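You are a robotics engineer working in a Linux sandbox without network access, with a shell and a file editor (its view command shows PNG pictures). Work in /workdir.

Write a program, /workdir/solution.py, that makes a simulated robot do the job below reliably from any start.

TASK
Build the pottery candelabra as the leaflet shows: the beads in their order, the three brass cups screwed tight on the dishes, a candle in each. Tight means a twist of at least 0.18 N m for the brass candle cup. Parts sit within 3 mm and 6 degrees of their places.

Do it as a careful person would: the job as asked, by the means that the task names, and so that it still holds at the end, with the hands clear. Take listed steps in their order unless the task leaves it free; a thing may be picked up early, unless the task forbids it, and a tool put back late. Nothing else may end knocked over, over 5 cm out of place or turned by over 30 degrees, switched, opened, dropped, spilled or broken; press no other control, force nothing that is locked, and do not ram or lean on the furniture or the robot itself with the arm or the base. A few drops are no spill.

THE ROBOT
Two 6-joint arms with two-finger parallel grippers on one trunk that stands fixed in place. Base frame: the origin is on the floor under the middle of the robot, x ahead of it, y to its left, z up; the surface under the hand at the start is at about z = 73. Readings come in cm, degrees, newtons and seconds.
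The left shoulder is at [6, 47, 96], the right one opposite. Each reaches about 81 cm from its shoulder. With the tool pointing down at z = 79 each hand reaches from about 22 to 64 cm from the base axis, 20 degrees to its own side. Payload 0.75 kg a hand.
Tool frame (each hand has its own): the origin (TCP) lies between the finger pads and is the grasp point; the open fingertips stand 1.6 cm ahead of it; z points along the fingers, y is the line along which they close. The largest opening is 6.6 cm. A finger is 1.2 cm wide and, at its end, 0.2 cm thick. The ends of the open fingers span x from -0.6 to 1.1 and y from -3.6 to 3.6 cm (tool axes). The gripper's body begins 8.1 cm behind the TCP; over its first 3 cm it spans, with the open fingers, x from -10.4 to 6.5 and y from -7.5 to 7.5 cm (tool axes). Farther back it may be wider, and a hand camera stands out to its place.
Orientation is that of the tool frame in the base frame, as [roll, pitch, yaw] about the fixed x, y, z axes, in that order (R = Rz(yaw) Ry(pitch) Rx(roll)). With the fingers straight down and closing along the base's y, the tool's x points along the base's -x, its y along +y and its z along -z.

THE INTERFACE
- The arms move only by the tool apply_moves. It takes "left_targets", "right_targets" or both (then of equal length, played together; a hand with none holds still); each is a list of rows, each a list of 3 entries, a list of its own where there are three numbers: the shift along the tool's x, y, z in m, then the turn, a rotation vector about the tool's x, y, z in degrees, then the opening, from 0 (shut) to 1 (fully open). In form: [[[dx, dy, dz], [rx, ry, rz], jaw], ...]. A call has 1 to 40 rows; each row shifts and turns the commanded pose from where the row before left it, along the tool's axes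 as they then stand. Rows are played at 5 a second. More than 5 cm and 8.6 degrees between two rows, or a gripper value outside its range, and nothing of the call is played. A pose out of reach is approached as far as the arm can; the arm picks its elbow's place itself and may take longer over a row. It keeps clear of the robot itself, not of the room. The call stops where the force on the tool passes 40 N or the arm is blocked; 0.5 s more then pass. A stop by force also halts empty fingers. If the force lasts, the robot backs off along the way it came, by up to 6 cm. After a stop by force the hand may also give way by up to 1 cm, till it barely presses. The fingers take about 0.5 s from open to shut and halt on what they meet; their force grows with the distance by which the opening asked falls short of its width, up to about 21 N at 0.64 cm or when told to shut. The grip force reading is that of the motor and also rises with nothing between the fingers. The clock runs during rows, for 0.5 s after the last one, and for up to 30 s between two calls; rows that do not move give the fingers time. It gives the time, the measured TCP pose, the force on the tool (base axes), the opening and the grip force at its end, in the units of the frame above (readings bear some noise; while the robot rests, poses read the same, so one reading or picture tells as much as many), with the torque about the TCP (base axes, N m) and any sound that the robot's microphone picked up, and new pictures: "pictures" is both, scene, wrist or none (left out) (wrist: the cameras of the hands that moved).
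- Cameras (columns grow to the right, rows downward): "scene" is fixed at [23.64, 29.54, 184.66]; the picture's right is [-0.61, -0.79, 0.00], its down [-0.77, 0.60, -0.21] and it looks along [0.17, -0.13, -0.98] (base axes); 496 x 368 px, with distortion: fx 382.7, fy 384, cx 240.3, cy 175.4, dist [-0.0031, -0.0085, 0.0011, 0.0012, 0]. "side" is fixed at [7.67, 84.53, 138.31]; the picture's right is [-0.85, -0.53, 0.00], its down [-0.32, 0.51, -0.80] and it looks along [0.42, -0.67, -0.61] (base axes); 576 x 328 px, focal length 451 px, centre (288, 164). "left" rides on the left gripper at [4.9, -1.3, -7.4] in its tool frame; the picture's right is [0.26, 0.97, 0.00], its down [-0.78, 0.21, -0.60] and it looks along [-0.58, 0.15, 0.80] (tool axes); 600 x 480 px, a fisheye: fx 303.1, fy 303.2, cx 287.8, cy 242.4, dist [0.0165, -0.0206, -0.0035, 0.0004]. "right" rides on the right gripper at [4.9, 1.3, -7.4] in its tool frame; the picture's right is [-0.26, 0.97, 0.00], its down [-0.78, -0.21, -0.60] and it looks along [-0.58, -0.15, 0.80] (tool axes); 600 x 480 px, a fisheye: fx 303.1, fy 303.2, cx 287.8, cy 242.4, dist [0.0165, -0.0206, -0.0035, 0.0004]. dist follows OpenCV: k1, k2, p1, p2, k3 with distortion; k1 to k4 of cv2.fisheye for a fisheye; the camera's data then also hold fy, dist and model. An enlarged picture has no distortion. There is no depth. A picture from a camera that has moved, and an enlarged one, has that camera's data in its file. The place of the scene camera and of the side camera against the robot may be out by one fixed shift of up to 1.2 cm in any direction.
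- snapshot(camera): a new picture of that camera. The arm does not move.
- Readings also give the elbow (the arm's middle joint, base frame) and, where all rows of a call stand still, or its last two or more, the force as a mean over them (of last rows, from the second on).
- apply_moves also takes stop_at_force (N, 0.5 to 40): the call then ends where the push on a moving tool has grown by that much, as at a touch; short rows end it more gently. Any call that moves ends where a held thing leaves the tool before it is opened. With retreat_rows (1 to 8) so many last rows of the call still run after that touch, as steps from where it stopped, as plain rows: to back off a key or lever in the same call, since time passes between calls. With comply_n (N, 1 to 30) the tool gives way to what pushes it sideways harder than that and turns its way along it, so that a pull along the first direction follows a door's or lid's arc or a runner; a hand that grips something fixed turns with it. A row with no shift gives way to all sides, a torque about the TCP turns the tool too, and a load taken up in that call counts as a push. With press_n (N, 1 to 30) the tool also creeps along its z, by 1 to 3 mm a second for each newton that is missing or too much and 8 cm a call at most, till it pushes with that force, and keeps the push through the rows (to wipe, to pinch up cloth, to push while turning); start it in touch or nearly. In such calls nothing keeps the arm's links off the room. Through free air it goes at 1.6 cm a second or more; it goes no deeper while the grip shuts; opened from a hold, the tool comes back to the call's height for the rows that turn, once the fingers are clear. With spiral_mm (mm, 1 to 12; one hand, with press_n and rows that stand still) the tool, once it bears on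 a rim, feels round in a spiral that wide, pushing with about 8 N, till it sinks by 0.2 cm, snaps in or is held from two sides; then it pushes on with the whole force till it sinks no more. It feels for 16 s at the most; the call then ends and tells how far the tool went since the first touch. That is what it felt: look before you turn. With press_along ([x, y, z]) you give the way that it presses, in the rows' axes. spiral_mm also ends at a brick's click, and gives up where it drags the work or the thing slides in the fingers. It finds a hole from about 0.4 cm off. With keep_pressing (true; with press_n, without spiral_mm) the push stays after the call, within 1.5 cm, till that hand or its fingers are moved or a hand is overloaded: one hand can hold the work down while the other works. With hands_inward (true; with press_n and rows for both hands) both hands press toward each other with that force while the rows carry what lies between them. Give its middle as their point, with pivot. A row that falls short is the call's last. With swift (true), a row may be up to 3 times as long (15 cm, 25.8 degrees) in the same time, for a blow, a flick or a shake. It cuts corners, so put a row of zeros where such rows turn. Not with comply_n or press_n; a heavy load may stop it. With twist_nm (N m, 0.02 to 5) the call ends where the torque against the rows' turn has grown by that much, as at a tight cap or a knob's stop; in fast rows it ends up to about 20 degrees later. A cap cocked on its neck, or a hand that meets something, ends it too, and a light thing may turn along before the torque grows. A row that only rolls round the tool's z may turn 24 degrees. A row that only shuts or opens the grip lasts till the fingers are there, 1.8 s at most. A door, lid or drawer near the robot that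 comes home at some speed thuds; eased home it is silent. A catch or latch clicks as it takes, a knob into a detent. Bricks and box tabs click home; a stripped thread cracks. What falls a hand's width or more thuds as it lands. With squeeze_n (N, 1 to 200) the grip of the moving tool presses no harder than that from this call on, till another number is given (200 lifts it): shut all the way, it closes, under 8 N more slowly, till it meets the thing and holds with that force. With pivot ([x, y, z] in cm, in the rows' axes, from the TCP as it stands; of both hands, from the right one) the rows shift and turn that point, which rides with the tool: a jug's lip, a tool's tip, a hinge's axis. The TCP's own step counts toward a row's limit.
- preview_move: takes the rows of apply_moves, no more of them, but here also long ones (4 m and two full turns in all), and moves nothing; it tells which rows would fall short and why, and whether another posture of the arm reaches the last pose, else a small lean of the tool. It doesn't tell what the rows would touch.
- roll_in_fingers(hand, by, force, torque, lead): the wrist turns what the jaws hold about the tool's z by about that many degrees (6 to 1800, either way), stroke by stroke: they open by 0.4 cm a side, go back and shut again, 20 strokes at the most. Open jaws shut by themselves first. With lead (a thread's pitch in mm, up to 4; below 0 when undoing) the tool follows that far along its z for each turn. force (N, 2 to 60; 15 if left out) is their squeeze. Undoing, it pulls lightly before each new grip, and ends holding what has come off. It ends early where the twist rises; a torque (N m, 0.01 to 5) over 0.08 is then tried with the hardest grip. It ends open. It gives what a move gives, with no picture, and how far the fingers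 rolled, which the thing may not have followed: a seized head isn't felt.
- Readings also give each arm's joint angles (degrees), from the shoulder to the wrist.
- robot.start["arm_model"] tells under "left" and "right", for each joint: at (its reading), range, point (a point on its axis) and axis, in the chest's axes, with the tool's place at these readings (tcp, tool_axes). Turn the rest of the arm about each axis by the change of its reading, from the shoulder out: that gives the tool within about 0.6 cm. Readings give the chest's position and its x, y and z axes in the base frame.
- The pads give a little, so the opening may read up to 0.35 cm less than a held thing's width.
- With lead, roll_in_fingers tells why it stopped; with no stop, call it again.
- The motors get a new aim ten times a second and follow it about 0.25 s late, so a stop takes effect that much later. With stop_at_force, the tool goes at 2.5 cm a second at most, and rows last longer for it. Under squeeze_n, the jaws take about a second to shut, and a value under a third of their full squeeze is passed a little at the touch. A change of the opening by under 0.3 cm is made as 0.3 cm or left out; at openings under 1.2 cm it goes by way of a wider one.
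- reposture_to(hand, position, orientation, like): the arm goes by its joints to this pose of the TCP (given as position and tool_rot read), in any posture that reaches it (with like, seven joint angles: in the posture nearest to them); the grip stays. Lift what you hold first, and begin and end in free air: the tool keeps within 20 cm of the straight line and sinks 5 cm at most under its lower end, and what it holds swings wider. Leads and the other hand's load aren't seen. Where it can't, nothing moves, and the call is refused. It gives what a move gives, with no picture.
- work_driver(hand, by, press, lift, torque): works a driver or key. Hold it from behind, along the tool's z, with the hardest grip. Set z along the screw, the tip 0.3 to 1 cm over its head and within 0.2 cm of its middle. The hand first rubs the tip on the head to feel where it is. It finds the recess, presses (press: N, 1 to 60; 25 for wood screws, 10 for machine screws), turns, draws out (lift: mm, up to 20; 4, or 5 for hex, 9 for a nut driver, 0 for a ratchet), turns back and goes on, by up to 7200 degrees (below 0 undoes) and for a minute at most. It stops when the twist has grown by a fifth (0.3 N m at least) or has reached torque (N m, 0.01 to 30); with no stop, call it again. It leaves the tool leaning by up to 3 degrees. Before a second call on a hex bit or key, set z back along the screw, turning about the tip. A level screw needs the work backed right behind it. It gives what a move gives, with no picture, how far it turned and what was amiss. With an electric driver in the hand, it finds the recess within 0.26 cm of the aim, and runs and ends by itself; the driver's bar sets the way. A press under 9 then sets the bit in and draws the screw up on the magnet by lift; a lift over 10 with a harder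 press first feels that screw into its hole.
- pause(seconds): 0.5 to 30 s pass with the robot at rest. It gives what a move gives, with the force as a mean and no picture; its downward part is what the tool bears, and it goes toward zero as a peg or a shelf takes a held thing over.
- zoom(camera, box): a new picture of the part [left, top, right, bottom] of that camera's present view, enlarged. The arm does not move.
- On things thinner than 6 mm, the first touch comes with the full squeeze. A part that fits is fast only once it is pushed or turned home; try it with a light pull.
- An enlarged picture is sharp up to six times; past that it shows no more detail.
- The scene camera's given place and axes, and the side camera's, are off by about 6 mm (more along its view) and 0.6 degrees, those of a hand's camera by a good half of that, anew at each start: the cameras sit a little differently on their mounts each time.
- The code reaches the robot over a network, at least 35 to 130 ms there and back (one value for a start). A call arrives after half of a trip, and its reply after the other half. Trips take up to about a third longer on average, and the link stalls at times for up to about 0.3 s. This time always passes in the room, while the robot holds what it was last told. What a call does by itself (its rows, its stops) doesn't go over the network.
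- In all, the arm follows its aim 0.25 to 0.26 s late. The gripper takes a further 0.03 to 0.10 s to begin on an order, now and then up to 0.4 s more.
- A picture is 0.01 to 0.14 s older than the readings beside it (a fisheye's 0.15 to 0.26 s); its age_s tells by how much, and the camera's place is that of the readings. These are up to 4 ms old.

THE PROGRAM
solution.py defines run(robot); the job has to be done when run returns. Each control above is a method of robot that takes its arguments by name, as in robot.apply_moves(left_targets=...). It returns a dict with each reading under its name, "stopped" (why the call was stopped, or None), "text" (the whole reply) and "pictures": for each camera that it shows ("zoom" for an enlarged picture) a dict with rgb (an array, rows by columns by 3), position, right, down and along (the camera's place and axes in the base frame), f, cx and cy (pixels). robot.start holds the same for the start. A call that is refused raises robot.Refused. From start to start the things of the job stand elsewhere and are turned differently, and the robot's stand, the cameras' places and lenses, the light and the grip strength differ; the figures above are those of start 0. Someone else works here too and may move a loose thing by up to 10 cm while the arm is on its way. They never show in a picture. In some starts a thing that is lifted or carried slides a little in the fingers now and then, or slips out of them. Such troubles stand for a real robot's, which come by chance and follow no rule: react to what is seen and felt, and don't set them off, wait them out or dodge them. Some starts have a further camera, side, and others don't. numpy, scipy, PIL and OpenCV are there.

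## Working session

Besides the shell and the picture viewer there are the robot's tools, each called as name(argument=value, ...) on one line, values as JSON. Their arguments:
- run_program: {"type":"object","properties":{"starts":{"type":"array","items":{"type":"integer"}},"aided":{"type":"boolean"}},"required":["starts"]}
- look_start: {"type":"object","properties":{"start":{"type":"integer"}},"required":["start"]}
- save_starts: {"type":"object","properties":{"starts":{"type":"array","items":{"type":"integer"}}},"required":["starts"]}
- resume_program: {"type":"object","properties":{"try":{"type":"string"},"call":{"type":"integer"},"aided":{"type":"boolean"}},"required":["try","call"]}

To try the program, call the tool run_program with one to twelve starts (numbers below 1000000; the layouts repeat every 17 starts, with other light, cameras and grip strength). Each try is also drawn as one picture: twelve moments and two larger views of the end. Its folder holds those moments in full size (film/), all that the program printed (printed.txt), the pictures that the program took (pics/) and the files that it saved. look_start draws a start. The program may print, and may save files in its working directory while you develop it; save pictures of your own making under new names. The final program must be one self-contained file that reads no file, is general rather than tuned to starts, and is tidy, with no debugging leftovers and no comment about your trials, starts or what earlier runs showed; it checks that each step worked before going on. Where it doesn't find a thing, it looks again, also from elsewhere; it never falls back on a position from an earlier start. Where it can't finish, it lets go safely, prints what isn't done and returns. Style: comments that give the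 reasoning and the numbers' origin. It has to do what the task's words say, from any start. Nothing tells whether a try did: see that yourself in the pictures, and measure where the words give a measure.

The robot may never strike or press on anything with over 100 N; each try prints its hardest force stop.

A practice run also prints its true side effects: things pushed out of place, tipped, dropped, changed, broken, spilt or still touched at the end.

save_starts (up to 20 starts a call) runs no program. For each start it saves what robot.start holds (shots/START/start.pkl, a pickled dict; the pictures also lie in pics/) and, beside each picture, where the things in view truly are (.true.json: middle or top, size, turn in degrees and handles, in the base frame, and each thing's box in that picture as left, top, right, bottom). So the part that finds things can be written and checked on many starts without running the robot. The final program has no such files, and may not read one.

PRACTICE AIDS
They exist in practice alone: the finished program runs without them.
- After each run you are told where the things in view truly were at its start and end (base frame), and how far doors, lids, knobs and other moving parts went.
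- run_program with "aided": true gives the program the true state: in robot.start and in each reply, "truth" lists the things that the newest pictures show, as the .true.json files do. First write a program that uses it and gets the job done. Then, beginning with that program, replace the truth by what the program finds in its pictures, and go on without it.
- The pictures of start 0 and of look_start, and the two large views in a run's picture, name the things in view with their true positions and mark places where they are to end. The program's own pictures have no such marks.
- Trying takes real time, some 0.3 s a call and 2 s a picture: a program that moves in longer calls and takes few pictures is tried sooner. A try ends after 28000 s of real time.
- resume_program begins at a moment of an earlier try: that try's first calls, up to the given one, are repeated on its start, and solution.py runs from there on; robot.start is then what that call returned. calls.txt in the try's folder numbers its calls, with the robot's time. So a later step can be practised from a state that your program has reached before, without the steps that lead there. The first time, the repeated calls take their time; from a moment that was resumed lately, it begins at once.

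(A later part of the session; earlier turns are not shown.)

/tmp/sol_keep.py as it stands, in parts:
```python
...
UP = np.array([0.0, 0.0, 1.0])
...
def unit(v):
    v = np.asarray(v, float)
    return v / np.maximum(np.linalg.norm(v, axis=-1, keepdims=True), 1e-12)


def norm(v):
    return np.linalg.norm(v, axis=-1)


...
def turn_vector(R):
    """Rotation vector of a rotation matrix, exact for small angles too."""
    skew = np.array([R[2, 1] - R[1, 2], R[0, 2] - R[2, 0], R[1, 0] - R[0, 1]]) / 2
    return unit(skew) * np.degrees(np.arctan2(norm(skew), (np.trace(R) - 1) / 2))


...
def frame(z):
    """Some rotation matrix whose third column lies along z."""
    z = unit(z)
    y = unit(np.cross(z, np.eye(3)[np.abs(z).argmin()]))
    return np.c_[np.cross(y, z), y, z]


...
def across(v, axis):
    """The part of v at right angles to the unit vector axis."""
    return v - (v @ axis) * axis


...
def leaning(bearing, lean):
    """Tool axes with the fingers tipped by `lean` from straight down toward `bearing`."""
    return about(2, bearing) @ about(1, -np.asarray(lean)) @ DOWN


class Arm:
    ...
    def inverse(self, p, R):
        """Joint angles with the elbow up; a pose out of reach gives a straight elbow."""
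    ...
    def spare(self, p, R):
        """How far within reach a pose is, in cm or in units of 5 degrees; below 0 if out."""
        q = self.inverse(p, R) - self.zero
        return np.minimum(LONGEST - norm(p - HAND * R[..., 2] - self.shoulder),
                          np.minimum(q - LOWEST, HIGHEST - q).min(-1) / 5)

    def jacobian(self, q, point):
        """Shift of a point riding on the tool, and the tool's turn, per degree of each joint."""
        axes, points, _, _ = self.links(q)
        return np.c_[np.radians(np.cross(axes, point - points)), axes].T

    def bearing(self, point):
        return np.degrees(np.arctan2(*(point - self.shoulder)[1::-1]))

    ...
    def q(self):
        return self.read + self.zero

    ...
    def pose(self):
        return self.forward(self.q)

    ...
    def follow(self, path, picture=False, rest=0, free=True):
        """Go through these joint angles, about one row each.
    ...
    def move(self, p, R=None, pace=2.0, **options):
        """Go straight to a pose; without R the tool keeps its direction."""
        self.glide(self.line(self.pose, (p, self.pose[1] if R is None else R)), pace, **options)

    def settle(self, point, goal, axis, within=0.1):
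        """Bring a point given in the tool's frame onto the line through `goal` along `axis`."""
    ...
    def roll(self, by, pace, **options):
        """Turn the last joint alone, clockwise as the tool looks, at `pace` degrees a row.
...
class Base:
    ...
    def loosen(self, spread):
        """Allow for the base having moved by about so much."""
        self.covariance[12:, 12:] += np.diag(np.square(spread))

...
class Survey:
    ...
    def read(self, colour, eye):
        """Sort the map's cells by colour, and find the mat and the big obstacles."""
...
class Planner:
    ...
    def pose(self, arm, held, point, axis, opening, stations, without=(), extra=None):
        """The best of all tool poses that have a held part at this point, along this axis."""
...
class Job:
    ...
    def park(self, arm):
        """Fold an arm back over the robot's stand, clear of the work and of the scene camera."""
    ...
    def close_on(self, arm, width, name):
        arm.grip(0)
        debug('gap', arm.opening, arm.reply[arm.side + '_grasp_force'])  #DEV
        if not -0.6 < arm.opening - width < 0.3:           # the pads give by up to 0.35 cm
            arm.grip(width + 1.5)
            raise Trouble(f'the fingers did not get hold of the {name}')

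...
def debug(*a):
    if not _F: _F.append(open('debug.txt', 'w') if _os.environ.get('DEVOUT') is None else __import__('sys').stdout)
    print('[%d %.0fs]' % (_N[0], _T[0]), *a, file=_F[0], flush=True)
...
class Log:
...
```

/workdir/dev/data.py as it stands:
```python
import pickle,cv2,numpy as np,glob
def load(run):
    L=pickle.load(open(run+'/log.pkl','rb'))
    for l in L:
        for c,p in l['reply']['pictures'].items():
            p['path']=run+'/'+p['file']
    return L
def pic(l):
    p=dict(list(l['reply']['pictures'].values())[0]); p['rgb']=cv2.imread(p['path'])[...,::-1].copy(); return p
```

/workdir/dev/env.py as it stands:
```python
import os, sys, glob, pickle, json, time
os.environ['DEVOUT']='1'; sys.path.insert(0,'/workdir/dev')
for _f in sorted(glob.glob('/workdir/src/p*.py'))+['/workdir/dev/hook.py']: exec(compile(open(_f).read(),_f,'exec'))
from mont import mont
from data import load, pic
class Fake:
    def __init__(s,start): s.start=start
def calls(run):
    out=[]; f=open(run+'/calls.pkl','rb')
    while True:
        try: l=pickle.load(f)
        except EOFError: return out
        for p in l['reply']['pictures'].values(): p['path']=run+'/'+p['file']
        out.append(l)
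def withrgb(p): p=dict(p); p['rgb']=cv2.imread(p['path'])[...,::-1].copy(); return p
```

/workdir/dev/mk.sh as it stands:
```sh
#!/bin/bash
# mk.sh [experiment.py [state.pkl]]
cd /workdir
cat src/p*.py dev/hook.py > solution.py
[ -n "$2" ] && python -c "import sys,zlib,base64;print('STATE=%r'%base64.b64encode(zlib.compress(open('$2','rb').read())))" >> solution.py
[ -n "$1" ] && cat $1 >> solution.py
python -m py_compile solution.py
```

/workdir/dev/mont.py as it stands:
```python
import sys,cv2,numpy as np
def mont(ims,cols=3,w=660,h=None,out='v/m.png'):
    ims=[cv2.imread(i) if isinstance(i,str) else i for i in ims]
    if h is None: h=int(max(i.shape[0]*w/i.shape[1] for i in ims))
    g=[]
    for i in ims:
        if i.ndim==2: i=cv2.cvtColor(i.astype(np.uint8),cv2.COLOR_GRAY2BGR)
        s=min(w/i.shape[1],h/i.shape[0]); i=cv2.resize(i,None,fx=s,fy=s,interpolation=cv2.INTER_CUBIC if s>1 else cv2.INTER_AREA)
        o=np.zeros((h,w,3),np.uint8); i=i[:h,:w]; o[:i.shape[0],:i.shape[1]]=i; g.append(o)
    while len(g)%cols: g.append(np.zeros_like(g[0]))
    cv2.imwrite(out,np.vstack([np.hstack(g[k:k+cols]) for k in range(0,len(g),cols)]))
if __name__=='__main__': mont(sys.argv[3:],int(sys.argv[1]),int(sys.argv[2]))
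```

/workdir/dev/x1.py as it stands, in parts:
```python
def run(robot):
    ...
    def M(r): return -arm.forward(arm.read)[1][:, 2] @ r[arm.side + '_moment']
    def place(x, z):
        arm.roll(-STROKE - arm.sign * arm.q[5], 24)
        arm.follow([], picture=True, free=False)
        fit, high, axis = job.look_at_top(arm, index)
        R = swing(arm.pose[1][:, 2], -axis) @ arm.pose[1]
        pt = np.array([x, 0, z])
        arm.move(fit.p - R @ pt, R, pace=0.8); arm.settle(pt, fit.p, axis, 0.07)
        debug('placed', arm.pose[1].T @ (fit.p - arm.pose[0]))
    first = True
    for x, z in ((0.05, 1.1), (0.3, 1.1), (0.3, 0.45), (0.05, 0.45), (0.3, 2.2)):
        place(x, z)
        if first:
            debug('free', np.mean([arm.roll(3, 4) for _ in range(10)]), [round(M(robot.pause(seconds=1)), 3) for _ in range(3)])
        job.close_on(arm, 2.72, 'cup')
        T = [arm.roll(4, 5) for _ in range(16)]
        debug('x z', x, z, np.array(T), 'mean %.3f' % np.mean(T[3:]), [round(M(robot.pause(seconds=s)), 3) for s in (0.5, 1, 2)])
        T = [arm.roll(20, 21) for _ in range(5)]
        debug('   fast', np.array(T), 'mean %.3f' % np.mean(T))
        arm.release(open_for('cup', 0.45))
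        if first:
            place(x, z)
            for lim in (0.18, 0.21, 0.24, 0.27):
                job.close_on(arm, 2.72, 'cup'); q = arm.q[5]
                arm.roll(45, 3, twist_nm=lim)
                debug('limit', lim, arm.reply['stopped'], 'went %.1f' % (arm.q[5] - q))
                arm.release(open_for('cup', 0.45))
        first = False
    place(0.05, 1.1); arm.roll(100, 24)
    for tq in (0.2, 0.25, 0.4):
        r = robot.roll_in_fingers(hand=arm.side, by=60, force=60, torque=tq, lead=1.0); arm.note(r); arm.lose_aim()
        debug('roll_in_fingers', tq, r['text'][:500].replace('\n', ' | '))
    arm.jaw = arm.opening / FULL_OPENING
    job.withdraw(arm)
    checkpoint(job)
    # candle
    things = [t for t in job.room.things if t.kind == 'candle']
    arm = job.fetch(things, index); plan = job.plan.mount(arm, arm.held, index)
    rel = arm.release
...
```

```bash
cd /workdir && python - <<'E'
s=open('dev/x1.py').read()
s=s.replace("""((0.05, 1.1), (0.3, 1.1), (0.3, 0.45), (0.05, 0.45), (0.3, 2.2)):""","""((0.3, 1.1), (0.05, 1.1), (0.3, 0.45), (0.05, 0.45), (0.3, 2.0), (0.05, 0.45), (0.3, 1.1)):""")
s=s.replace("""        if first:
            debug('free', np.mean([arm.roll(3, 4) for _ in range(10)]), [round(M(robot.pause(seconds=1)), 3) for _ in range(3)])
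""","")
s=s.replace("""        T = [arm.roll(4, 5) for _ in range(16)]
        debug('x z', x, z, np.array(T), 'mean %.3f' % np.mean(T[3:]), [round(M(robot.pause(seconds=s)), 3) for s in (0.5, 1, 2)])
        T = [arm.roll(20, 21) for _ in range(5)]
        debug('   fast', np.array(T), 'mean %.3f' % np.mean(T))
""","""        p0 = arm.pose[0]
        T = [arm.roll(2.5, 5) for _ in range(14)]
        debug('x z', x, z, np.array(T), 'mean %.3f' % np.mean(T[3:]), arm.pose[1].T @ (arm.pose[0] - p0))
""")
s=s.replace("""            place(x, z)
            for lim in (0.18, 0.21, 0.24, 0.27):
                job.close_on(arm, 2.72, 'cup'); q = arm.q[5]
                arm.roll(45, 3, twist_nm=lim)""","""            for lim in (0.18, 0.21, 0.24, 0.27):
                place(x, z)
                job.close_on(arm, 2.72, 'cup'); q = arm.q[5]
                arm.roll(30, 2, twist_nm=lim)""")
s=s.replace("by=60, force=60","by=30, force=60")
s=s.replace("        arm.follow([], picture=True, free=False)\n","        arm.follow([], picture=True, free=False); base.loosen([.2,.2,.02,.1,.1,2])\n")
open('dev/x1.py','w').write(s)
E
bash dev/mk.sh dev/x1.py runs/017_start2/state_0479.pkl
```

```text
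(no output)
```

resume_program(try="017_start2", call=479)

```text
start 2: the program ran to its end; ended at 1263 s after 228 calls; force stops 0; side effects: none; picture: runs/020_start2/film.png
truly, at the start (base frame, cm): candelabra base middle [48.0, 0.0, 80.3], turned -90.0 degrees; diamond bead middle [35.0, 4.8, 74.2], turned -111.0 degrees; ball bead middle [60.4, -45.9, 74.6], turned 93.0 degrees; disc bead middle [50.4, 36.8, 74.6], turned -139.0 degrees; drip dish middle [52.2, -31.0, 74.5], turned -7.0 degrees; beeswax candle middle [68.5, 9.2, 77.3], turned 20.0 degrees; ball bead middle [28.7, 29.8, 74.6], turned 81.0 degrees; disc bead middle [58.4, -3.2, 74.6], turned 95.0 degrees; barrel bead middle [33.2, 43.8, 75.5], turned -70.0 degrees; drip dish middle [62.0, -29.2, 74.5], turned -141.0 degrees; beeswax candle middle [55.2, -17.2, 77.3], turned 10.0 degrees; diamond bead middle [47.9, -21.6, 75.1], turned 85.0 degrees; ball bead middle [62.0, 8.3, 75.5], turned -133.0 degrees; disc bead middle [25.7, -35.8, 73.7], turned 57.0 degrees; drip dish middle [72.9, 27.3, 74.3], turned -53.0 degrees; beeswax candle middle [61.1, 28.1, 77.3], turned 131.0 degrees
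truly, at the end (base frame, cm): candelabra base middle [32.6, 0.9, 79.9], turned -111.0 degrees; diamond bead middle [29.3, -8.4, 76.4], turned -105.0 degrees; ball bead middle [29.1, -8.5, 79.2], turned 156.0 degrees; disc bead middle [36.0, 10.2, 82.0], turned -178.0 degrees; drip dish middle [28.8, -8.5, 82.9], turned 21.0 degrees; beeswax candle middle [35.6, 10.3, 87.8], turned -60.0 degrees; ball bead middle [36.2, 10.3, 79.7], turned -33.0 degrees; disc bead middle [32.6, 0.9, 79.4], turned -166.0 degrees; barrel bead middle [32.4, 0.9, 82.6], turned 134.0 degrees; drip dish middle [35.9, 10.2, 83.3], turned -109.0 degrees; beeswax candle middle [55.2, -17.2, 77.3], turned 10.0 degrees; diamond bead middle [36.3, 10.2, 76.9], turned 104.0 degrees; ball bead middle [32.8, 0.9, 77.1], turned -97.0 degrees; disc bead middle [29.0, -8.5, 81.5], turned -154.0 degrees; drip dish middle [32.2, 0.8, 85.7], turned -19.0 degrees; beeswax candle middle [45.1, 32.7, 77.3], turned 131.0 degrees
```

```bash
cd /workdir; grep -v "  follow" runs/020_start2/debug.txt | grep -v "sight\|settle\|gap 2" | cut -c1-330; python - <<'E'
exec(open('dev/env.py').read())
for c in calls('runs/020_start2'):
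    if c['call']=='roll_in_fingers': print(c['args'], c['reply']['text'][-300:], c['reply']['time_s'])
E
```

```text
[5 962s] top cup 0.80 len 36 [-0.04  0.06  0.09] tilt 0.6
[6 966s] placed [0.29 0.05 1.21]
[21 979s] x z 0.3 1.1 [0.23 0.23 0.17 0.23 0.22 0.31 0.3  0.3  0.31 0.23 0.2  0.23 0.17 0.17] mean 0.243 [-0.25 -0.06  0.06]
[25 983s] top cup 0.74 len 30 [-0.05  0.07  0.03] tilt 0.6
[30 989s] placed [0.36 0.09 1.2 ]
[32 996s] stopped stopped in row 14 (left hand): the torque grew by the amount asked; the commanded pose is now the measured one
[32 996s] limit 0.18 stopped in row 14 (left hand): the torque grew by the amount asked; the commanded pose is now the measured one went -21.3
[36 1000s] top cup 0.57 len 31 [ 0.03 -0.11  0.23] tilt 3.6
[38 1004s] placed [0.34 0.01 0.95]
[40 1009s] stopped stopped in row 11 (left hand): the torque grew by the amount asked; the commanded pose is now the measured one
[40 1009s] limit 0.21 stopped in row 11 (left hand): the torque grew by the amount asked; the commanded pose is now the measured one went -18.2
[44 1014s] top cup 0.73 len 32 [-0.04  0.07  0.07] tilt 0.8
[48 1018s] placed [ 0.3  -0.03  0.72]
[50 1024s] stopped stopped in row 11 (left hand): the torque grew by the amount asked; the commanded pose is now the measured one
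[50 1024s] limit 0.24 stopped in row 11 (left hand): the torque grew by the amount asked; the commanded pose is now the measured one went -17.6
[54 1029s] top cup 0.73 len 29 [-0.04  0.07  0.01] tilt 0.3
[55 1032s] placed [ 0.34 -0.05  0.9 ]
[57 1040s] limit 0.27 None went -29.2
[61 1044s] top cup 0.72 len 30 [-0.04  0.05  0.05] tilt 0.9
[66 1050s] placed [ 0.1  -0.07  0.91]
[81 1063s] x z 0.05 1.1 [0.22 0.28 0.27 0.16 0.19 0.28 0.21 0.29 0.3  0.31 0.27 0.25 0.22 0.17] mean 0.244 [-0.26 -0.04  0.04]
[85 1068s] top cup 0.74 len 28 [-0.04  0.04  0.02] tilt 1.4
[88 1072s] placed [0.31 0.02 0.73]
[103 1085s] x z 0.3 0.45 [0.25 0.24 0.22 0.23 0.25 0.17 0.24 0.23 0.31 0.33 0.22 0.29 0.21 0.19] mean 0.242 [-0.15  0.01 -0.09]
[107 1090s] top cup 0.71 len 29 [-0.04  0.04  0.03] tilt 1.3
[111 1094s] placed [0.07 0.05 0.31]
[126 1108s] x z 0.05 0.45 [0.28 0.29 0.23 0.18 0.24 0.15 0.16 0.2  0.27 0.32 0.28 0.3  0.16 0.12] mean 0.216 [0.44 0.   0.01]
[130 1112s] top cup 0.74 len 32 [-0.04  0.06  0.03] tilt 0.6
[132 1116s] placed [0.3  0.06 2.29]
[147 1130s] x z 0.3 2.0 [0.23 0.16 0.21 0.23 0.19 0.25 0.26 0.29 0.22 0.27 0.27 0.33 0.22 0.23] mean 0.251 [-0.33 -0.17 -0.05]
[151 1134s] top cup 0.76 len 32 [-0.07  0.06  0.02] tilt 0.5
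[156 1141s] placed [0.07 0.09 0.18]
[171 1154s] x z 0.05 0.45 [0.21 0.31 0.25 0.22 0.21 0.21 0.19 0.17 0.19 0.14 0.17 0.15 0.19 0.21] mean 0.188 [-0.06  0.01  0.02]
[175 1158s] top cup 0.74 len 31 [-0.03  0.07  0.06] tilt 0.7
[180 1165s] placed [ 0.24 -0.05  1.43]
[195 1178s] x z 0.3 1.1 [0.27 0.28 0.23 0.27 0.3  0.27 0.25 0.21 0.24 0.2  0.23 0.25 0.25 0.24] mean 0.247 [-0.3  -0.   -0.06]
[199 1182s] top cup 0.73 len 29 [-0.05  0.06  0.  ] tilt 0.2
[200 1185s] placed [ 0.05 -0.06  1.08]
[202 1200s] roll_in_fingers 0.2 time_s: 1199.7 | left_position: [35.6, 10.38, 85.79] | left_tool_rot: [179.3, 0.8, 148.6] | left_wrist_force: [-1.4, 1.4, 0.9] | left_mean force: [-0.45, 0.27, 0.09] | left_moment: [0.01, -0.04, -0.01] | left_finger_gap: 4.22 | left_grasp_force: 0.0 | left_joint angles: [51.4, 29.7, 0.0, 86.7, -1.
[203 1213s] roll_in_fingers 0.25 time_s: 1212.8 | left_position: [35.56, 10.39, 85.82] | left_tool_rot: [179.4, 0.5, 131.7] | left_wrist_force: [-1.7, 1.7, -0.4] | left_mean force: [-0.8, 1.34, -0.22] | left_moment: [-0.04, 0.0, -0.05] | left_finger_gap: 4.24 | left_grasp_force: 0.0 | left_joint angles: [51.3, 29.7, 0.0, 86.7, -
[204 1218s] roll_in_fingers 0.4 time_s: 1218.4 | left_position: [35.6, 10.34, 85.82] | left_tool_rot: [179.3, 0.3, 101.8] | left_wrist_force: [0.3, -0.1, 0.0] | left_mean force: [0.13, -0.5, -0.19] | left_moment: [0.04, -0.04, 0.0] | left_finger_gap: 4.24 | left_grasp_force: 0.0 | left_joint angles: [51.3, 29.7, 0.0, 86.7, -0.6,
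[205 1221s] checkpoint
[205 1221s] grasp left candle [69.54 10.   77.24] cost -7.1 lean 50 [30.2  64.17 47.03  0.   18.8  -0.  ]
[206 1224s] locate candle 0.81 len 22 [68.56  9.2  77.19] [-0.98 -0.8  -0.04] axis [ 0.01 -0.    1.  ] [0.81 0.54 0.51 0.5  0.47 0.46]
[206 1224s] grasp left candle [68.56  9.2  77.19] cost -6.7 lean 52 [ 28.25  63.39  49.65  32.76  18.94 -39.33]
[207 1227s] near 0.73 [ 0.05  0.04 -0.1 ]
[212 1232s] at grasp [-0.99  0.21 -0.03]
[213 1234s] gap 1.89 23.1
[214 1236s] in hand candle 0.74 [0.77 0.05 2.06] [ 0.05  0.05 -0.11] turn [-0.95 -0.73  1.47] gap 1.89
[215 1240s] in hand candle 0.68 [0.84 0.03 1.99] [ 0.07  0.03 -0.07] turn [ 0.14 -0.52 -0.15] gap 1.89
[216 1242s] in hand candle 0.73 [0.86 0.02 1.98] [ 0.01  0.02 -0.01] turn [-0.01  0.09  0.01] gap 1.89
[218 1245s] above [-0.    0.03  0.25]
[219 1246s] entered [-0.13 -0.04 -0.77]
[220 1247s] down [ 0.07  0.34 -1.57] -1.88
[220 1247s] push 0 [-0.    0.3   0.26] [-0.3, 3.1, 8.4]
[221 1248s] in hand candle 0.55 [ 0.83 -0.01  1.96] [-0.03 -0.01 -0.02] turn [ 1.16  2.67 -1.94] gap 1.87
[221 1248s] push 1 [0.07 0.44 0.29] [-1.5, 3.9, 10.3]
[222 1250s] in hand candle 0.55 [ 0.78 -0.02  1.97] [-0.05 -0.02  0.01] turn [ 1.24  3.51 -2.09] gap 1.87
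[222 1250s] push 2 [0.26 0.82 0.33] [-2.2, 5.5, 15.1]
[223 1253s] in hand candle 0.58 [ 0.65 -0.    2.05] [-0.13 -0.    0.08] turn [ 0.1   0.12 -0.17] gap 1.89
[223 1253s] push 3 [0.46 1.01 0.36] [-3.7, 8.8, 18.6]
[224 1256s] in hand candle 0.60 [ 0.59 -0.    2.03] [-0.06 -0.   -0.02] turn [ 0.25  1.24 -0.39] gap 1.91
[224 1256s] push 4 [0.56 1.14 0.43] [-7.1, 13.1, 23.9]
[225 1258s] in hand candle 0.56 [0.38 0.01 1.54] [-0.2   0.01 -0.49] turn [-0.09  1.5   0.31] gap 1.91
[228 1263s] top candle 0.67 len 20 [-0.01 -0.02  0.18] tilt 1.0
{'hand': 'left', 'by': 30, 'force': 60, 'torque': 0.2, 'lead': 1.0} ce: 0.1
right_joint angles: [78.9, -16.0, 0.0, 112.5, 1.1, 84.1, -1.9]
right_elbow: [5.5, -49.51, 126.51]
chest position: [-0.02, -0.01, 95.99]
chest axes: [[1.0, 0.0, 0.0], [0.0, 1.0, 0.0], [0.0, 0.0, 1.0]]
fingers rolled: 19.0
strokes: 2
stopped: the twist at the wrist rose to the torque asked for 1199.7
{'hand': 'left', 'by': 30, 'force': 60, 'torque': 0.25, 'lead': 1.0} rce: 0.0
right_joint angles: [78.9, -16.0, 0.0, 112.5, 1.1, 84.1, -1.9]
right_elbow: [5.5, -49.51, 126.51]
chest position: [-0.02, -0.01, 95.99]
chest axes: [[1.0, 0.0, 0.0], [0.0, 1.0, 0.0], [0.0, 0.0, 1.0]]
fingers rolled: 4.0
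strokes: 2
stopped: the twist at the wrist rose to the torque asked for 1212.8
{'hand': 'left', 'by': 30, 'force': 60, 'torque': 0.4, 'lead': 1.0} ent: [0.0, 0.0, -0.02]
right_finger_gap: 3.59
right_grasp_force: 0.1
right_joint angles: [78.9, -16.0, 0.0, 112.5, 1.1, 84.1, -1.9]
right_elbow: [5.5, -49.51, 126.51]
chest position: [-0.02, -0.01, 95.99]
chest axes: [[1.0, 0.0, 0.0], [0.0, 1.0, 0.0], [0.0, 0.0, 1.0]]
fingers rolled: 30.0
strokes: 1 1218.4
```

```bash
cd /workdir && python -c "
import cv2
im=cv2.imread('runs/017_start2/film.png'); print(im.shape)"; ls runs/017_start2/film
```

```text
(1000, 1280, 3)
00_0s.png
01_44s.png
02_88s.png
03_127s.png
04_181s.png
05_253s.png
06_350s.png
07_490s.png
08_678s.png
09_794s.png
10_928s.png
11_1056s.png
```

View /workdir/runs/017_start2/film.png

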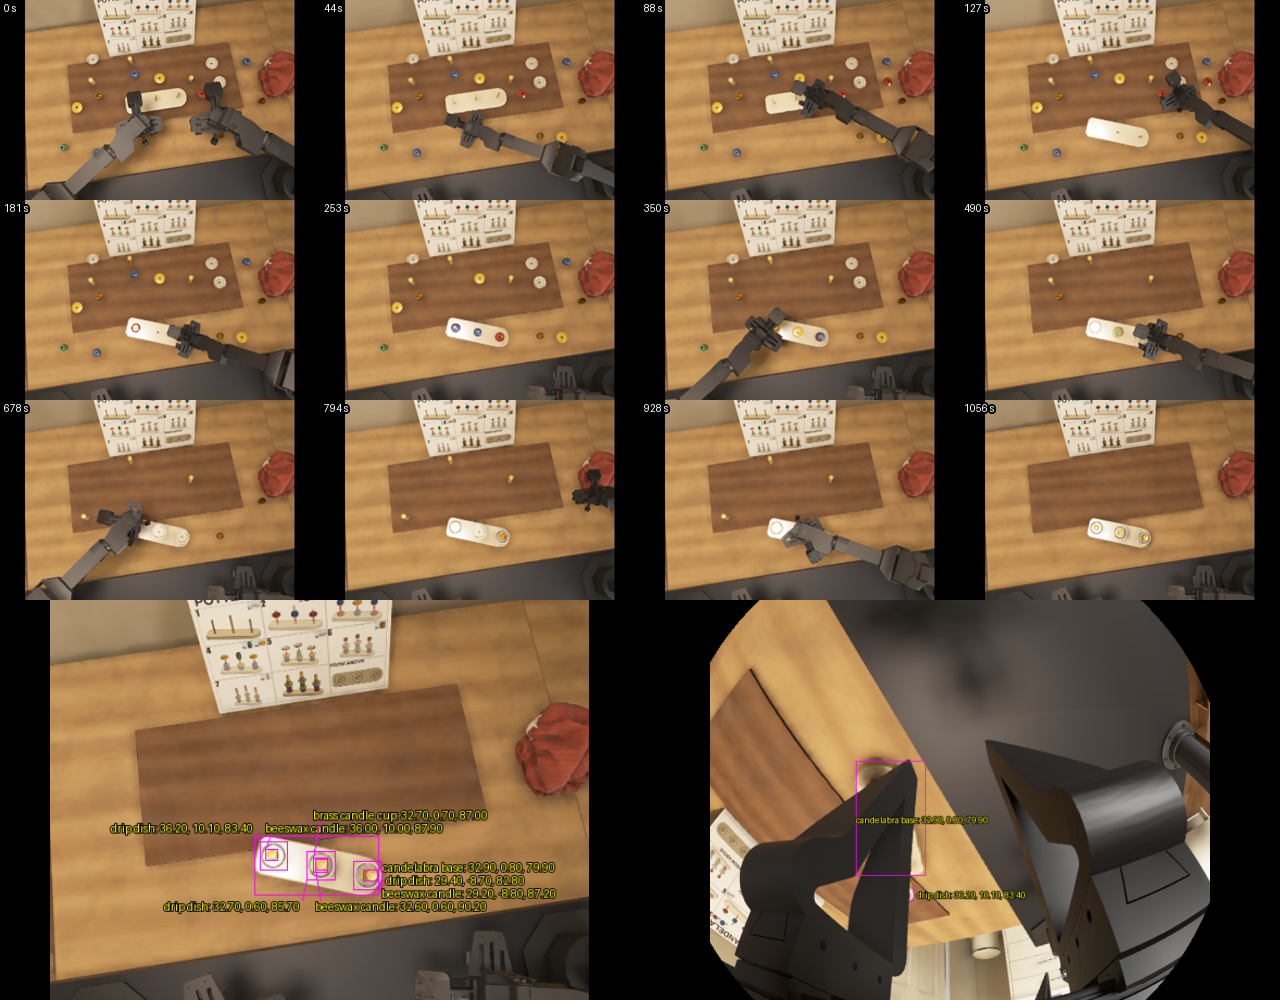

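```bash
cd /workdir && for r in 017_start2 017_start26; do echo $r; grep -A2 "above\|=====" runs/$r/debug.txt | grep "=====\|above\|entered\|touch" | sed 's/\[[0-9]* [0-9]*s\]//' | awk '/=====/{k=$4" "$7} /above/{a=$0} /touch/{t=$0; sub(/.*miss/,"",t)} /entered/{print k, a, $0, "|", t}' | sed 's/touch//; s/  */ /g' | cut -c1-190; done
```

```text
017_start2
diamond 1 above [ 0. -0.07 0.39] entered [-0. -0.12 -0.7 ] | [-0.04 -0.13 0.17 -0.05 -0.14 0.2 ] xyz [-0.05 0.03 -0.05] F [0.4, 0.9, 0.6] 
diamond 3 above [-0.02 -0.03 0.32] entered [-0.11 -0.08 -0.61] | [-0.05 -0.15 0.4 -0.15 -0.45 0.29] xyz [-0.01 0.1 0.04] F [1.0, 1.1, 1.0] 
ball 2 above [ 0.06 -0.04 0.3 ] entered [ 0.03 -0.03 -0.52] | [ 0.04 0.3 -0.28 0.08 0.24 0.04] xyz [0.01 0.03 0.13] F [-0.7, -0.9, 0.1] 
ball 1 above [ 0.02 -0.03 0.37] entered [ 0.08 0.05 -0.55] | [ 0.11 -0.03 0.31 -0.68 -0.25 0.48] xyz [ 0.06 -0.08 0.1 ] F [-0.6, -0.5, 0.9] 
ball 3 above [-0.06 0.01 0.36] entered [-0.2 0.19 -0.27] | [ 0.14 0.31 0.39 0.33 -0.48 -0.29] xyz [0.2 0.05 0.39] F [-2.5, -1.4, 6.9] 
ball 3 above [-0.06 0.07 0.31] entered [-0.04 0.12 -0.55] | [ 0.01 0.16 -0.02 0.29 -0.07 -0.61] xyz [ 0.03 -0.04 0.1 ] F [0.0, 0.5, 1.7] 
disc 2 above [ 0.06 -0.01 0.54] entered [ 0.07 -0.04 -0.69] | [-0.03 -0.11 0.14 0.04 -0.15 0.13] xyz [-0.03 0. -0.04] F [0.6, 0.3, 0.4] 
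disc 1 above [ 0.03 -0.06 0.31] entered [ 0.06 -0.14 -0.65] | [-0.1 0.04 -0.05 0.06 -0.09 -0.29] xyz [-0.09 -0. -0.01] F [-0.5, -0.9, 0.1] 
disc 3 above [0.02 0.02 0.32] entered [ 0.02 0.05 -0.62] | [-0.11 -0.03 0.2 0.76 -0.36 -0.52] xyz [0.02 0. 0.03] F [0.2, 0.6, 0.2] 
barrel 2 above [ 0.04 -0.01 0.42] entered [ 0.07 0.02 -0.19] | [ 0.06 0.42 0.22 -0.34 -0.44 0.2 ] xyz [ 0.01 -0.03 0.46] F [-1.5, 1.4, 6.9] 
barrel 2 above [-0.05 -0.07 0.18] entered [ 0.06 -0.07 -0.59] | [-0.09 -0.01 0.1 -0.02 0.01 -0.03] xyz [-0.04 -0.09 0.05] F [0.1, -0.3, 1.9] 
dish 1 above [ 0.01 -0.03 0.36] entered [-0.21 -0.12 -0.2 ] | [-0.06 0.3 0.11 -0.18 0.24 0.23] xyz [-0.03 0.21 0.45] F [-0.1, -0.9, 2.2] 
dish 1 above [ 0.07 -0. 0.53] entered [ 0.07 0.05 -0.59] | [-0.05 -0.15 0.47 0.28 -0.6 -0.19] xyz [ 0.04 -0. 0.06] F [-0.2, 0.5, 1.1] 
dish 3 above [-0.01 -0.06 0.36] entered [-0.06 -0.08 -0.59] | [-0.04 -0.01 0.22 0.01 -0.31 0.14] xyz [0. 0.06 0.06] F [0.3, 0.1, 0.4] 
dish 2 above [-0.06 0.03 0.24] entered [-0.11 0.21 -0.16] | [ 0.12 0.36 0.15 0.3 -0.18 0.15] xyz [ 0.17 -0.03 0.49] F [-1.4, 3.0, 4.4] 
dish 2 above [-0.05 0.02 0.12] entered [-0.2 0.03 -0.55] | [ 0.01 -0.16 0.17 0.29 -0.59 0.46] xyz [0.05 0.11 0.1 ] F [0.1, 2.4, 0.8] 
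cup 1 above [0.01 0.01 0.46] entered [-0.05 0.03 -0.49] | [ 0.08 0.17 0.06 -0.04 -0.23 0.17] xyz [0.04 0.05 0.17] F [-0.2, 0.8, 6.7] 
cup 3 above [-0.02 0.09 0.47] entered [-0.1 0.07 -0.47] | [-0.03 0.15 0.14 -0.04 -0.15 0.02] xyz [0. 0.07 0.18] F [-0.7, -0.3, 7.9] 
cup 2 above [ 0.08 -0.08 0.32] entered [-0.23 -0.03 -0.01] | [-0.02 0.42 0.47 0.03 -0.03 0.02] xyz [0.12 0.22 0.66] F [-0.2, 0.6, 10.2] 
cup 2 above [0.08 0.02 0.43] entered [-0.03 0.09 -0.17] | [ 0.01 0.3 0.38 0.1 -0.38 0.03] xyz [0.08 0.05 0.49] F [0.9, 1.7, 0.5] 
cup 2 above [-0.03 0.01 0.13] entered [-0.11 0.01 -0.37] | [-0.05 0.39 -0.19 0.09 0.23 0.06] xyz [0.01 0.05 0.28] F [0.5, 1.2, 7.5] 
candle 1 above [ 0. -0.03 0.27] entered [-0.12 0.11 -0.58] | [ 0.25 0.45 -0.59 -0.11 0.56 0.5 ] xyz [0.13 0.12 0.08] F [0.9, -0.1, 1.2] 
candle 3 above [-0. 0.05 0.41] entered [-0. 0.11 -0.58] | [-0.04 -0.06 0.23 0.21 -0.17 -0.08] xyz [ 0.03 -0.03 0.07] F [-0.1, -1.0, 1.4] 
candle 2 above [0.02 0.04 0.36] entered [ 0.06 0.09 -0.57] | [ 0.06 0.13 -0.04 -0.02 -0.09 -0. ] xyz [ 0.03 -0.06 0.08] F [-0.8, 0.8, 0.9] 
017_start26
diamond 1 above [-0.03 0.08 0.29] entered [-0. 0.11 -0.52] | [-0.01 0.1 0.17 0.02 -0.27 -0.17] xyz [ 0.02 -0.03 0.13] F [0.7, -0.3, -0.9] 
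diamond 3 above [-0.01 0.05 0.39] entered [ 0.06 -0.07 -0.64] | [-0.13 0.31 -0.61 0.11 0.69 -0.43] xyz [-0.13 -0.06 0.01] F [0.5, 0.1, 1.3] 
ball 2 above [-0.04 0.08 0.39] entered [-0.02 0.1 -0.46] | [ 0.06 0.3 -0.16 -0.13 0.09 0.16] xyz [ 0.02 -0.03 0.19] F [-0.3, 0.9, 0.3] 
ball 1 above [-0.03 -0.04 0.21] entered [ 0.04 0.14 -0.44] | [-0.02 0.1 0.27 0.6 -0.1 0.13] xyz [ 0.14 -0.1 0.2 ] F [0.2, -0.7, 0.7] 
ball 3 above [ 0.02 0.05 -0.23] entered [-0. -0.03 -0.57] | [-0.06 0.21 -0.23 0.01 0.03 0. ] xyz [-0.08 0.03 0.08] F [-1.0, 1.7, -0.3] 
disc 2 above [-0.01 0.04 0.48] entered [-0.11 0.02 -0.71] | [ 0.06 0.06 -0.17 -0.14 0.02 -0.13] xyz [-0. 0.1 -0.05] F [-0.5, -0.9, 0.8] 
disc 1 above [-0.05 0.01 0.27] entered [ 0. 0.15 -0.27] | [ 0.06 0.46 0.04 0.04 -0. -0.15] xyz [ 0.11 -0.06 0.38] F [-2.6, 1.6, 8.6] 
disc 1 above [-0.08 -0.05 0.12] entered [ 0.01 0.08 -0.44] | [ 0.01 0.22 0.02 0.05 0.25 -0.2 ] xyz [ 0.1 -0.1 0.2] F [-0.1, -0.5, 0.2] 
disc 3 above [0.04 0.03 0.34] entered [-0. -0.11 -0.62] | [-0.26 -0.07 0.2 0.14 -0.35 -0.23] xyz [-0.13 0.08 0.03] F [0.1, 1.1, 0.3] 
barrel 2 above [-0.06 0.01 0.34] entered [-0.14 -0.12 -0.69] | [-0.07 0.32 -0.68 0.03 0.53 -0.29] xyz [-0.12 0.12 -0.04] F [0.9, -0.6, 1.3] 
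dish 1 above [ 0.07 -0.04 0.22] entered [ 0.13 0.09 -0.23] | [ 0.05 0.53 -0.03 0.04 0.1 -0.06] xyz [ 0.1 -0.07 0.41] F [-2.8, 3.9, 7.6] 
dish 1 above [0.04 0.06 0.4 ] entered [ 0.2 0.22 -0.25] | [ 0.05 0.35 0.27 -1.5 -0.1 1.65] xyz [ 0.13 -0.18 0.4 ] F [-1.4, 1.5, 5.0] 
dish 1 above [-0.71 -0.91 1.37] entered [-1.57 -1.26 -0.45] | [ 2.26 0.92 0.12 11.01 -1.06 -10.99] xyz [-0.09 0.9 0.17] F [-4.7, 9.7, 16.1] 
dish 1 above [ 0.08 -0.01 0.43] entered [ 0. -0.07 -0.62] | [-0.09 -0.39 0.85 0.04 -0.67 0.02] xyz [-0.05 0.1 0.02] F [-0.2, -1.3, 1.3] 
dish 3 above [0.03 0.05 0.3 ] entered [ 0.03 0.07 -0.66] | [-0.1 -0.02 -0. 0.63 0.03 -0.41] xyz [ 0.01 -0. -0.01] F [0.1, 0.5, 0.0] 
```

```bash
cd /workdir && cat > dev/x2.py <<'E'
def steer(self, point, goal, axis, step, ease, free=True):
    p, R = self.pose
    miss = across(goal - p - R @ point, axis)
    J = frame(axis)[:, :2].T @ self.jacobian(self.q, p + R @ point)[:3] * ease
    fix = J.T @ np.linalg.solve(J @ J.T + 0.02 ** 2 * np.eye(2), miss @ frame(axis)[:, :2])
    self.follow([self.inverse(p + step * axis, R) + 0.85 * ease * fix], free=free)
def run(robot):
    robot = Log(robot); job = Job(robot)
    for a in job.arms: job.park(a)
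    rng = np.random.default_rng(1); res = {}
    for arm in job.arms:
        for n in range(6):
            lean = (30, 0, 50, 20, 30, 0)[n]
            g = np.array([rng.uniform(30, 38), -arm.sign * rng.uniform(0, 12), 92.])
            R = leaning(arm.bearing(g) + rng.uniform(-15, 15), lean); pt = np.array([0.3, 0, 2.0])
            if arm.spare(g - R @ pt, R) < 0 or arm.spare(g - R @ pt + 3 * UP, R) < 0: 
                g[:2] += 5 * unit(arm.shoulder - g)[:2] * (1 if lean < 25 else -1)
                if arm.spare(g - R @ pt, R) < 0 or arm.spare(g - R @ pt + 3 * UP, R) < 0: continue
            def foot(): p, Q = arm.pose; return p + Q @ pt - g
            for v in 'AEF':
                arm.move(g - R @ pt + 3 * UP + [0, -4 * arm.sign, 3], R, pace=4)
                arm.move(g - R @ pt + 3 * UP, R, pace=4)
                arm.move(g - R @ pt + 1.2 * UP, R, pace=1)
                out = []
                if v == 'A':
                    arm.move(g - R @ pt + 0.35 * UP, R, pace=1); arm.settle(pt, g, UP)
                    arm.move(arm.pose[0] - (foot()[2] + 0.2) * UP, pace=0.35, free=False); out.append(foot())
                else:
                    ease = np.array([0.0, 0, 0, 1, 0.5, 0.1]) if v == 'E' else np.array([0.3, 0.02, 0.1, 0.3, 0.5, 0.1])
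                    for k in range(12):
                        if foot()[2] < -0.3: break
                        steer(arm, pt, g, UP, -0.25, ease, foot()[2] > 0.3); out.append(foot())
                out = np.array(out); e = norm(out[out[:, 2] < 0.1, :2])
                res.setdefault(v, []).extend(e)
                debug(v, arm.side, lean, 'q5 %.0f' % arm.q[4], norm(out[:, :2]), out[:, 2], 'tilt %.1f' % norm(turn_vector(arm.pose[1] @ R.T)))
        arm.move(arm.pose[0] + 8 * UP); job.park(arm); arm.parked = False; 
    print({v: (len(e), round(float(np.sqrt(np.mean(np.square(e)))), 3), round(float(max(e)), 2)) for v, e in res.items()})
E
bash dev/mk.sh dev/x2.py
```

```text
(no output)
```

run_program(starts=[0,2,26])

```text
start 0: the program crashed; ended at 273 s after 257 calls; force stops 0; side effects: none; picture: runs/021_start0/film.png
truly, at the start (base frame, cm): candelabra base middle [36.3, 5.6, 80.0], turned 51.0 degrees; diamond bead middle [47.7, 29.6, 75.1], turned 99.0 degrees; ball bead middle [32.9, -24.7, 74.6], turned -77.0 degrees; disc bead middle [50.6, 41.4, 74.6], turned -59.0 degrees; drip dish middle [50.5, -17.6, 74.5], turned 66.0 degrees; beeswax candle middle [58.6, 22.0, 77.3], turned 146.0 degrees; ball bead middle [32.8, 42.3, 74.6], turned -167.0 degrees; disc bead middle [59.6, -8.9, 74.6], turned 114.0 degrees; barrel bead middle [47.5, 49.1, 76.4], turned 17.0 degrees; drip dish middle [60.5, -23.5, 74.5], turned -90.0 degrees; beeswax candle middle [59.4, 13.3, 77.3], turned -156.0 degrees; diamond bead middle [58.1, -35.3, 74.2], turned 105.0 degrees; ball bead middle [68.5, 19.8, 75.5], turned -30.0 degrees; disc bead middle [24.0, -13.5, 73.7], turned -58.0 degrees; drip dish middle [68.5, 48.9, 74.5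], turned -1.0 degrees; beeswax candle middle [59.8, 32.5, 77.3], turned 62.0 degrees
truly, at the end (base frame, cm): candelabra base middle [36.3, 5.6, 80.0], turned 51.0 degrees; diamond bead middle [47.7, 29.6, 75.1], turned 99.0 degrees; ball bead middle [32.9, -24.7, 74.6], turned -77.0 degrees; disc bead middle [50.6, 41.4, 74.6], turned -59.0 degrees; drip dish middle [50.5, -17.6, 74.5], turned 66.0 degrees; beeswax candle middle [58.6, 22.0, 77.3], turned 146.0 degrees; ball bead middle [32.8, 42.3, 74.6], turned -167.0 degrees; disc bead middle [59.6, -8.9, 74.6], turned 114.0 degrees; barrel bead middle [47.5, 49.1, 76.4], turned 17.0 degrees; drip dish middle [60.5, -23.5, 74.5], turned -90.0 degrees; beeswax candle middle [59.4, 13.3, 77.3], turned -156.0 degrees; diamond bead middle [58.1, -35.3, 74.2], turned 105.0 degrees; ball bead middle [68.5, 19.8, 75.5], turned -30.0 degrees; disc bead middle [24.0, -13.5, 73.7], turned -58.0 degrees; drip dish middle [68.5, 48.9, 74.5], turned -1.0 degrees; beeswax candle middle [59.8, 32.5, 77.3], turned 62.0 degrees
Traceback (most recent call last):
  File "solution.py", line 1905, in run
    arm.move(g - R @ pt + 3 * UP + [0, -4 * arm.sign, 3], R, pace=4)
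    ~~~~~~~~^^^^^^^^^^^^^^^^^^^^^^^^^^^^^^^^^^^^^^^^^^^^^^^^^^^^^^^^
  File "solution.py", line 634, in move
    self.glide(self.line(self.pose, (p, self.pose[1] if R is None else R)), pace, **options)
    ~~~~~~~~~~^^^^^^^^^^^^^^^^^^^^^^^^^^^^^^^^^^^^^^^^^^^^^^^^^^^^^^^^^^^^^^^^^^^^^^^^^^^^^^
  File "solution.py", line 630, in glide
    self.follow(np.array([np.interp(marks, way, joint) for joint in path.T]).T, **options)
    ~~~~~~~~~~~^^^^^^^^^^^^^^^^^^^^^^^^^^^^^^^^^^^^^^^^^^^^^^^^^^^^^^^^^^^^^^^^^^^^^^^^^^^
  File "solution.py", line 600, in follow
    self.play(rows + [[[0, 0, 0], [0, 0, 0], self.jaw]] * max(rest, 2 * picture), picture)
    ~~~~~~~~~^^^^^^^^^^^^^^^^^^^^^^^^^^^^^^^^^^^^^^^^^^^^^^^^^^^^^^^^^^^^^^^^^^^^^^^^^^^^^
  File "solution.py", line 584, in play
    raise Trouble(reply['stopped'].split(';')[0])
<run_path>.Trouble: stopped in row 9 (right hand): the arm was blocked (hand on the other arm)

start 2: the program crashed; ended at 244 s after 214 calls; force stops 0; side effects: none; picture: runs/021_start2/film.png
truly, at the start (base frame, cm): candelabra base middle [48.0, 0.0, 80.3], turned -90.0 degrees; diamond bead middle [35.0, 4.8, 74.2], turned -111.0 degrees; ball bead middle [60.4, -45.9, 74.6], turned 93.0 degrees; disc bead middle [50.4, 36.8, 74.6], turned -139.0 degrees; drip dish middle [52.2, -31.0, 74.5], turned -7.0 degrees; beeswax candle middle [68.5, 9.2, 77.3], turned 20.0 degrees; ball bead middle [28.7, 29.8, 74.6], turned 81.0 degrees; disc bead middle [58.4, -3.2, 74.6], turned 95.0 degrees; barrel bead middle [33.2, 43.8, 75.5], turned -70.0 degrees; drip dish middle [62.0, -29.2, 74.5], turned -141.0 degrees; beeswax candle middle [55.2, -17.2, 77.3], turned 10.0 degrees; diamond bead middle [47.9, -21.6, 75.1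], turned 85.0 degrees; ball bead middle [62.0, 8.3, 75.5], turned -133.0 degrees; disc bead middle [25.7, -35.8, 73.7], turned 57.0 degrees; drip dish middle [72.9, 27.3, 74.3], turned -53.0 degrees; beeswax candle middle [61.1, 28.1, 77.3], turned 131.0 degrees
truly, at the end (base frame, cm): candelabra base middle [48.0, 0.0, 80.3], turned -90.0 degrees; diamond bead middle [35.0, 4.8, 74.2], turned -111.0 degrees; ball bead middle [60.4, -45.9, 74.6], turned 93.0 degrees; disc bead middle [50.4, 36.8, 74.6], turned -139.0 degrees; drip dish middle [52.2, -31.0, 74.5], turned -7.0 degrees; beeswax candle middle [68.5, 9.2, 77.3], turned 20.0 degrees; ball bead middle [28.7, 29.8, 74.6], turned 81.0 degrees; disc bead middle [58.4, -3.2, 74.6], turned 95.0 degrees; barrel bead middle [33.2, 43.8, 75.5], turned -70.0 degrees; drip dish middle [62.0, -29.2, 74.5], turned -141.0 degrees; beeswax candle middle [55.2, -17.2, 77.3], turned 10.0 degrees; diamond bead middle [47.9, -21.6, 75.1], turned 85.0 degrees; ball bead middle [62.0, 8.3, 75.5], turned -133.0 degrees; disc bead middle [25.7, -35.8, 73.7], turned 57.0 degrees; drip dish middle [72.9, 27.3, 74.3], turned -53.0 degrees; beeswax candle middle [61.1, 28.1, 77.3], turned 131.0 degrees
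Traceback (most recent call last):
  File "solution.py", line 1917, in run
    out = np.array(out); e = norm(out[out[:, 2] < 0.1, :2])
                                      ~~~^^^^^^
IndexError: too many indices for array: array is 1-dimensional, but 2 were indexed

start 26: the program ran to its end; ended at 401 s after 356 calls; force stops 0; side effects: none; picture: runs/021_start26/film.png
truly, at the start (base frame, cm): candelabra base middle [34.5, 5.7, 79.9], turned -100.0 degrees; diamond bead middle [43.2, 28.1, 75.1], turned -88.0 degrees; ball bead middle [39.6, -20.2, 75.5], turned -87.0 degrees; disc bead middle [60.1, 45.6, 74.4], turned 112.0 degrees; drip dish middle [49.6, -28.6, 74.5], turned -1.0 degrees; beeswax candle middle [63.2, 15.0, 77.3], turned -134.0 degrees; ball bead middle [35.5, 30.5, 74.6], turned 39.0 degrees; disc bead middle [58.1, 4.5, 74.6], turned -94.0 degrees; barrel bead middle [46.0, 36.3, 76.4], turned 90.0 degrees; drip dish middle [58.5, -39.9, 73.6], turned 73.0 degrees; beeswax candle middle [58.7, 18.0, 77.3], turned 63.0 degrees; diamond bead middle [41.8, -13.8, 75.1], turned -33.0 degrees; ball bead middle [52.9, 17.7, 75.5], turned 67.0 degrees; disc bead middle [37.8, -28.5, 74.3], turned -112.0 degrees; drip dish middle [70.1, 40.0, 74.5], turned -168.0 degrees; beeswax candle middle [53.1, 41.0, 77.3], turned -136.0 degrees
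truly, at the end (base frame, cm): candelabra base middle [34.5, 5.7, 79.9], turned -100.0 degrees; diamond bead middle [43.2, 28.1, 75.1], turned -88.0 degrees; ball bead middle [39.6, -20.2, 75.5], turned -87.0 degrees; disc bead middle [60.1, 45.6, 74.4], turned 112.0 degrees; drip dish middle [49.6, -28.6, 74.5], turned -1.0 degrees; beeswax candle middle [63.2, 15.0, 77.3], turned -134.0 degrees; ball bead middle [35.5, 30.5, 74.6], turned 39.0 degrees; disc bead middle [58.1, 4.5, 74.6], turned -94.0 degrees; barrel bead middle [46.0, 36.3, 76.4], turned 90.0 degrees; drip dish middle [58.5, -39.9, 73.6], turned 73.0 degrees; beeswax candle middle [58.7, 18.0, 77.3], turned 63.0 degrees; diamond bead middle [41.8, -13.8, 75.1], turned -33.0 degrees; ball bead middle [52.9, 17.7, 75.5], turned 67.0 degrees; disc bead middle [37.8, -28.5, 74.3], turned -112.0 degrees; drip dish middle [70.1, 40.0, 74.5], turned -168.0 degrees; beeswax candle middle [53.1, 41.0, 77.3], turned -136.0 degrees
{'A': (7, 6.936, 18.35), 'E': (13, 0.092, 0.16), 'F': (20, 0.116, 0.19)}
```

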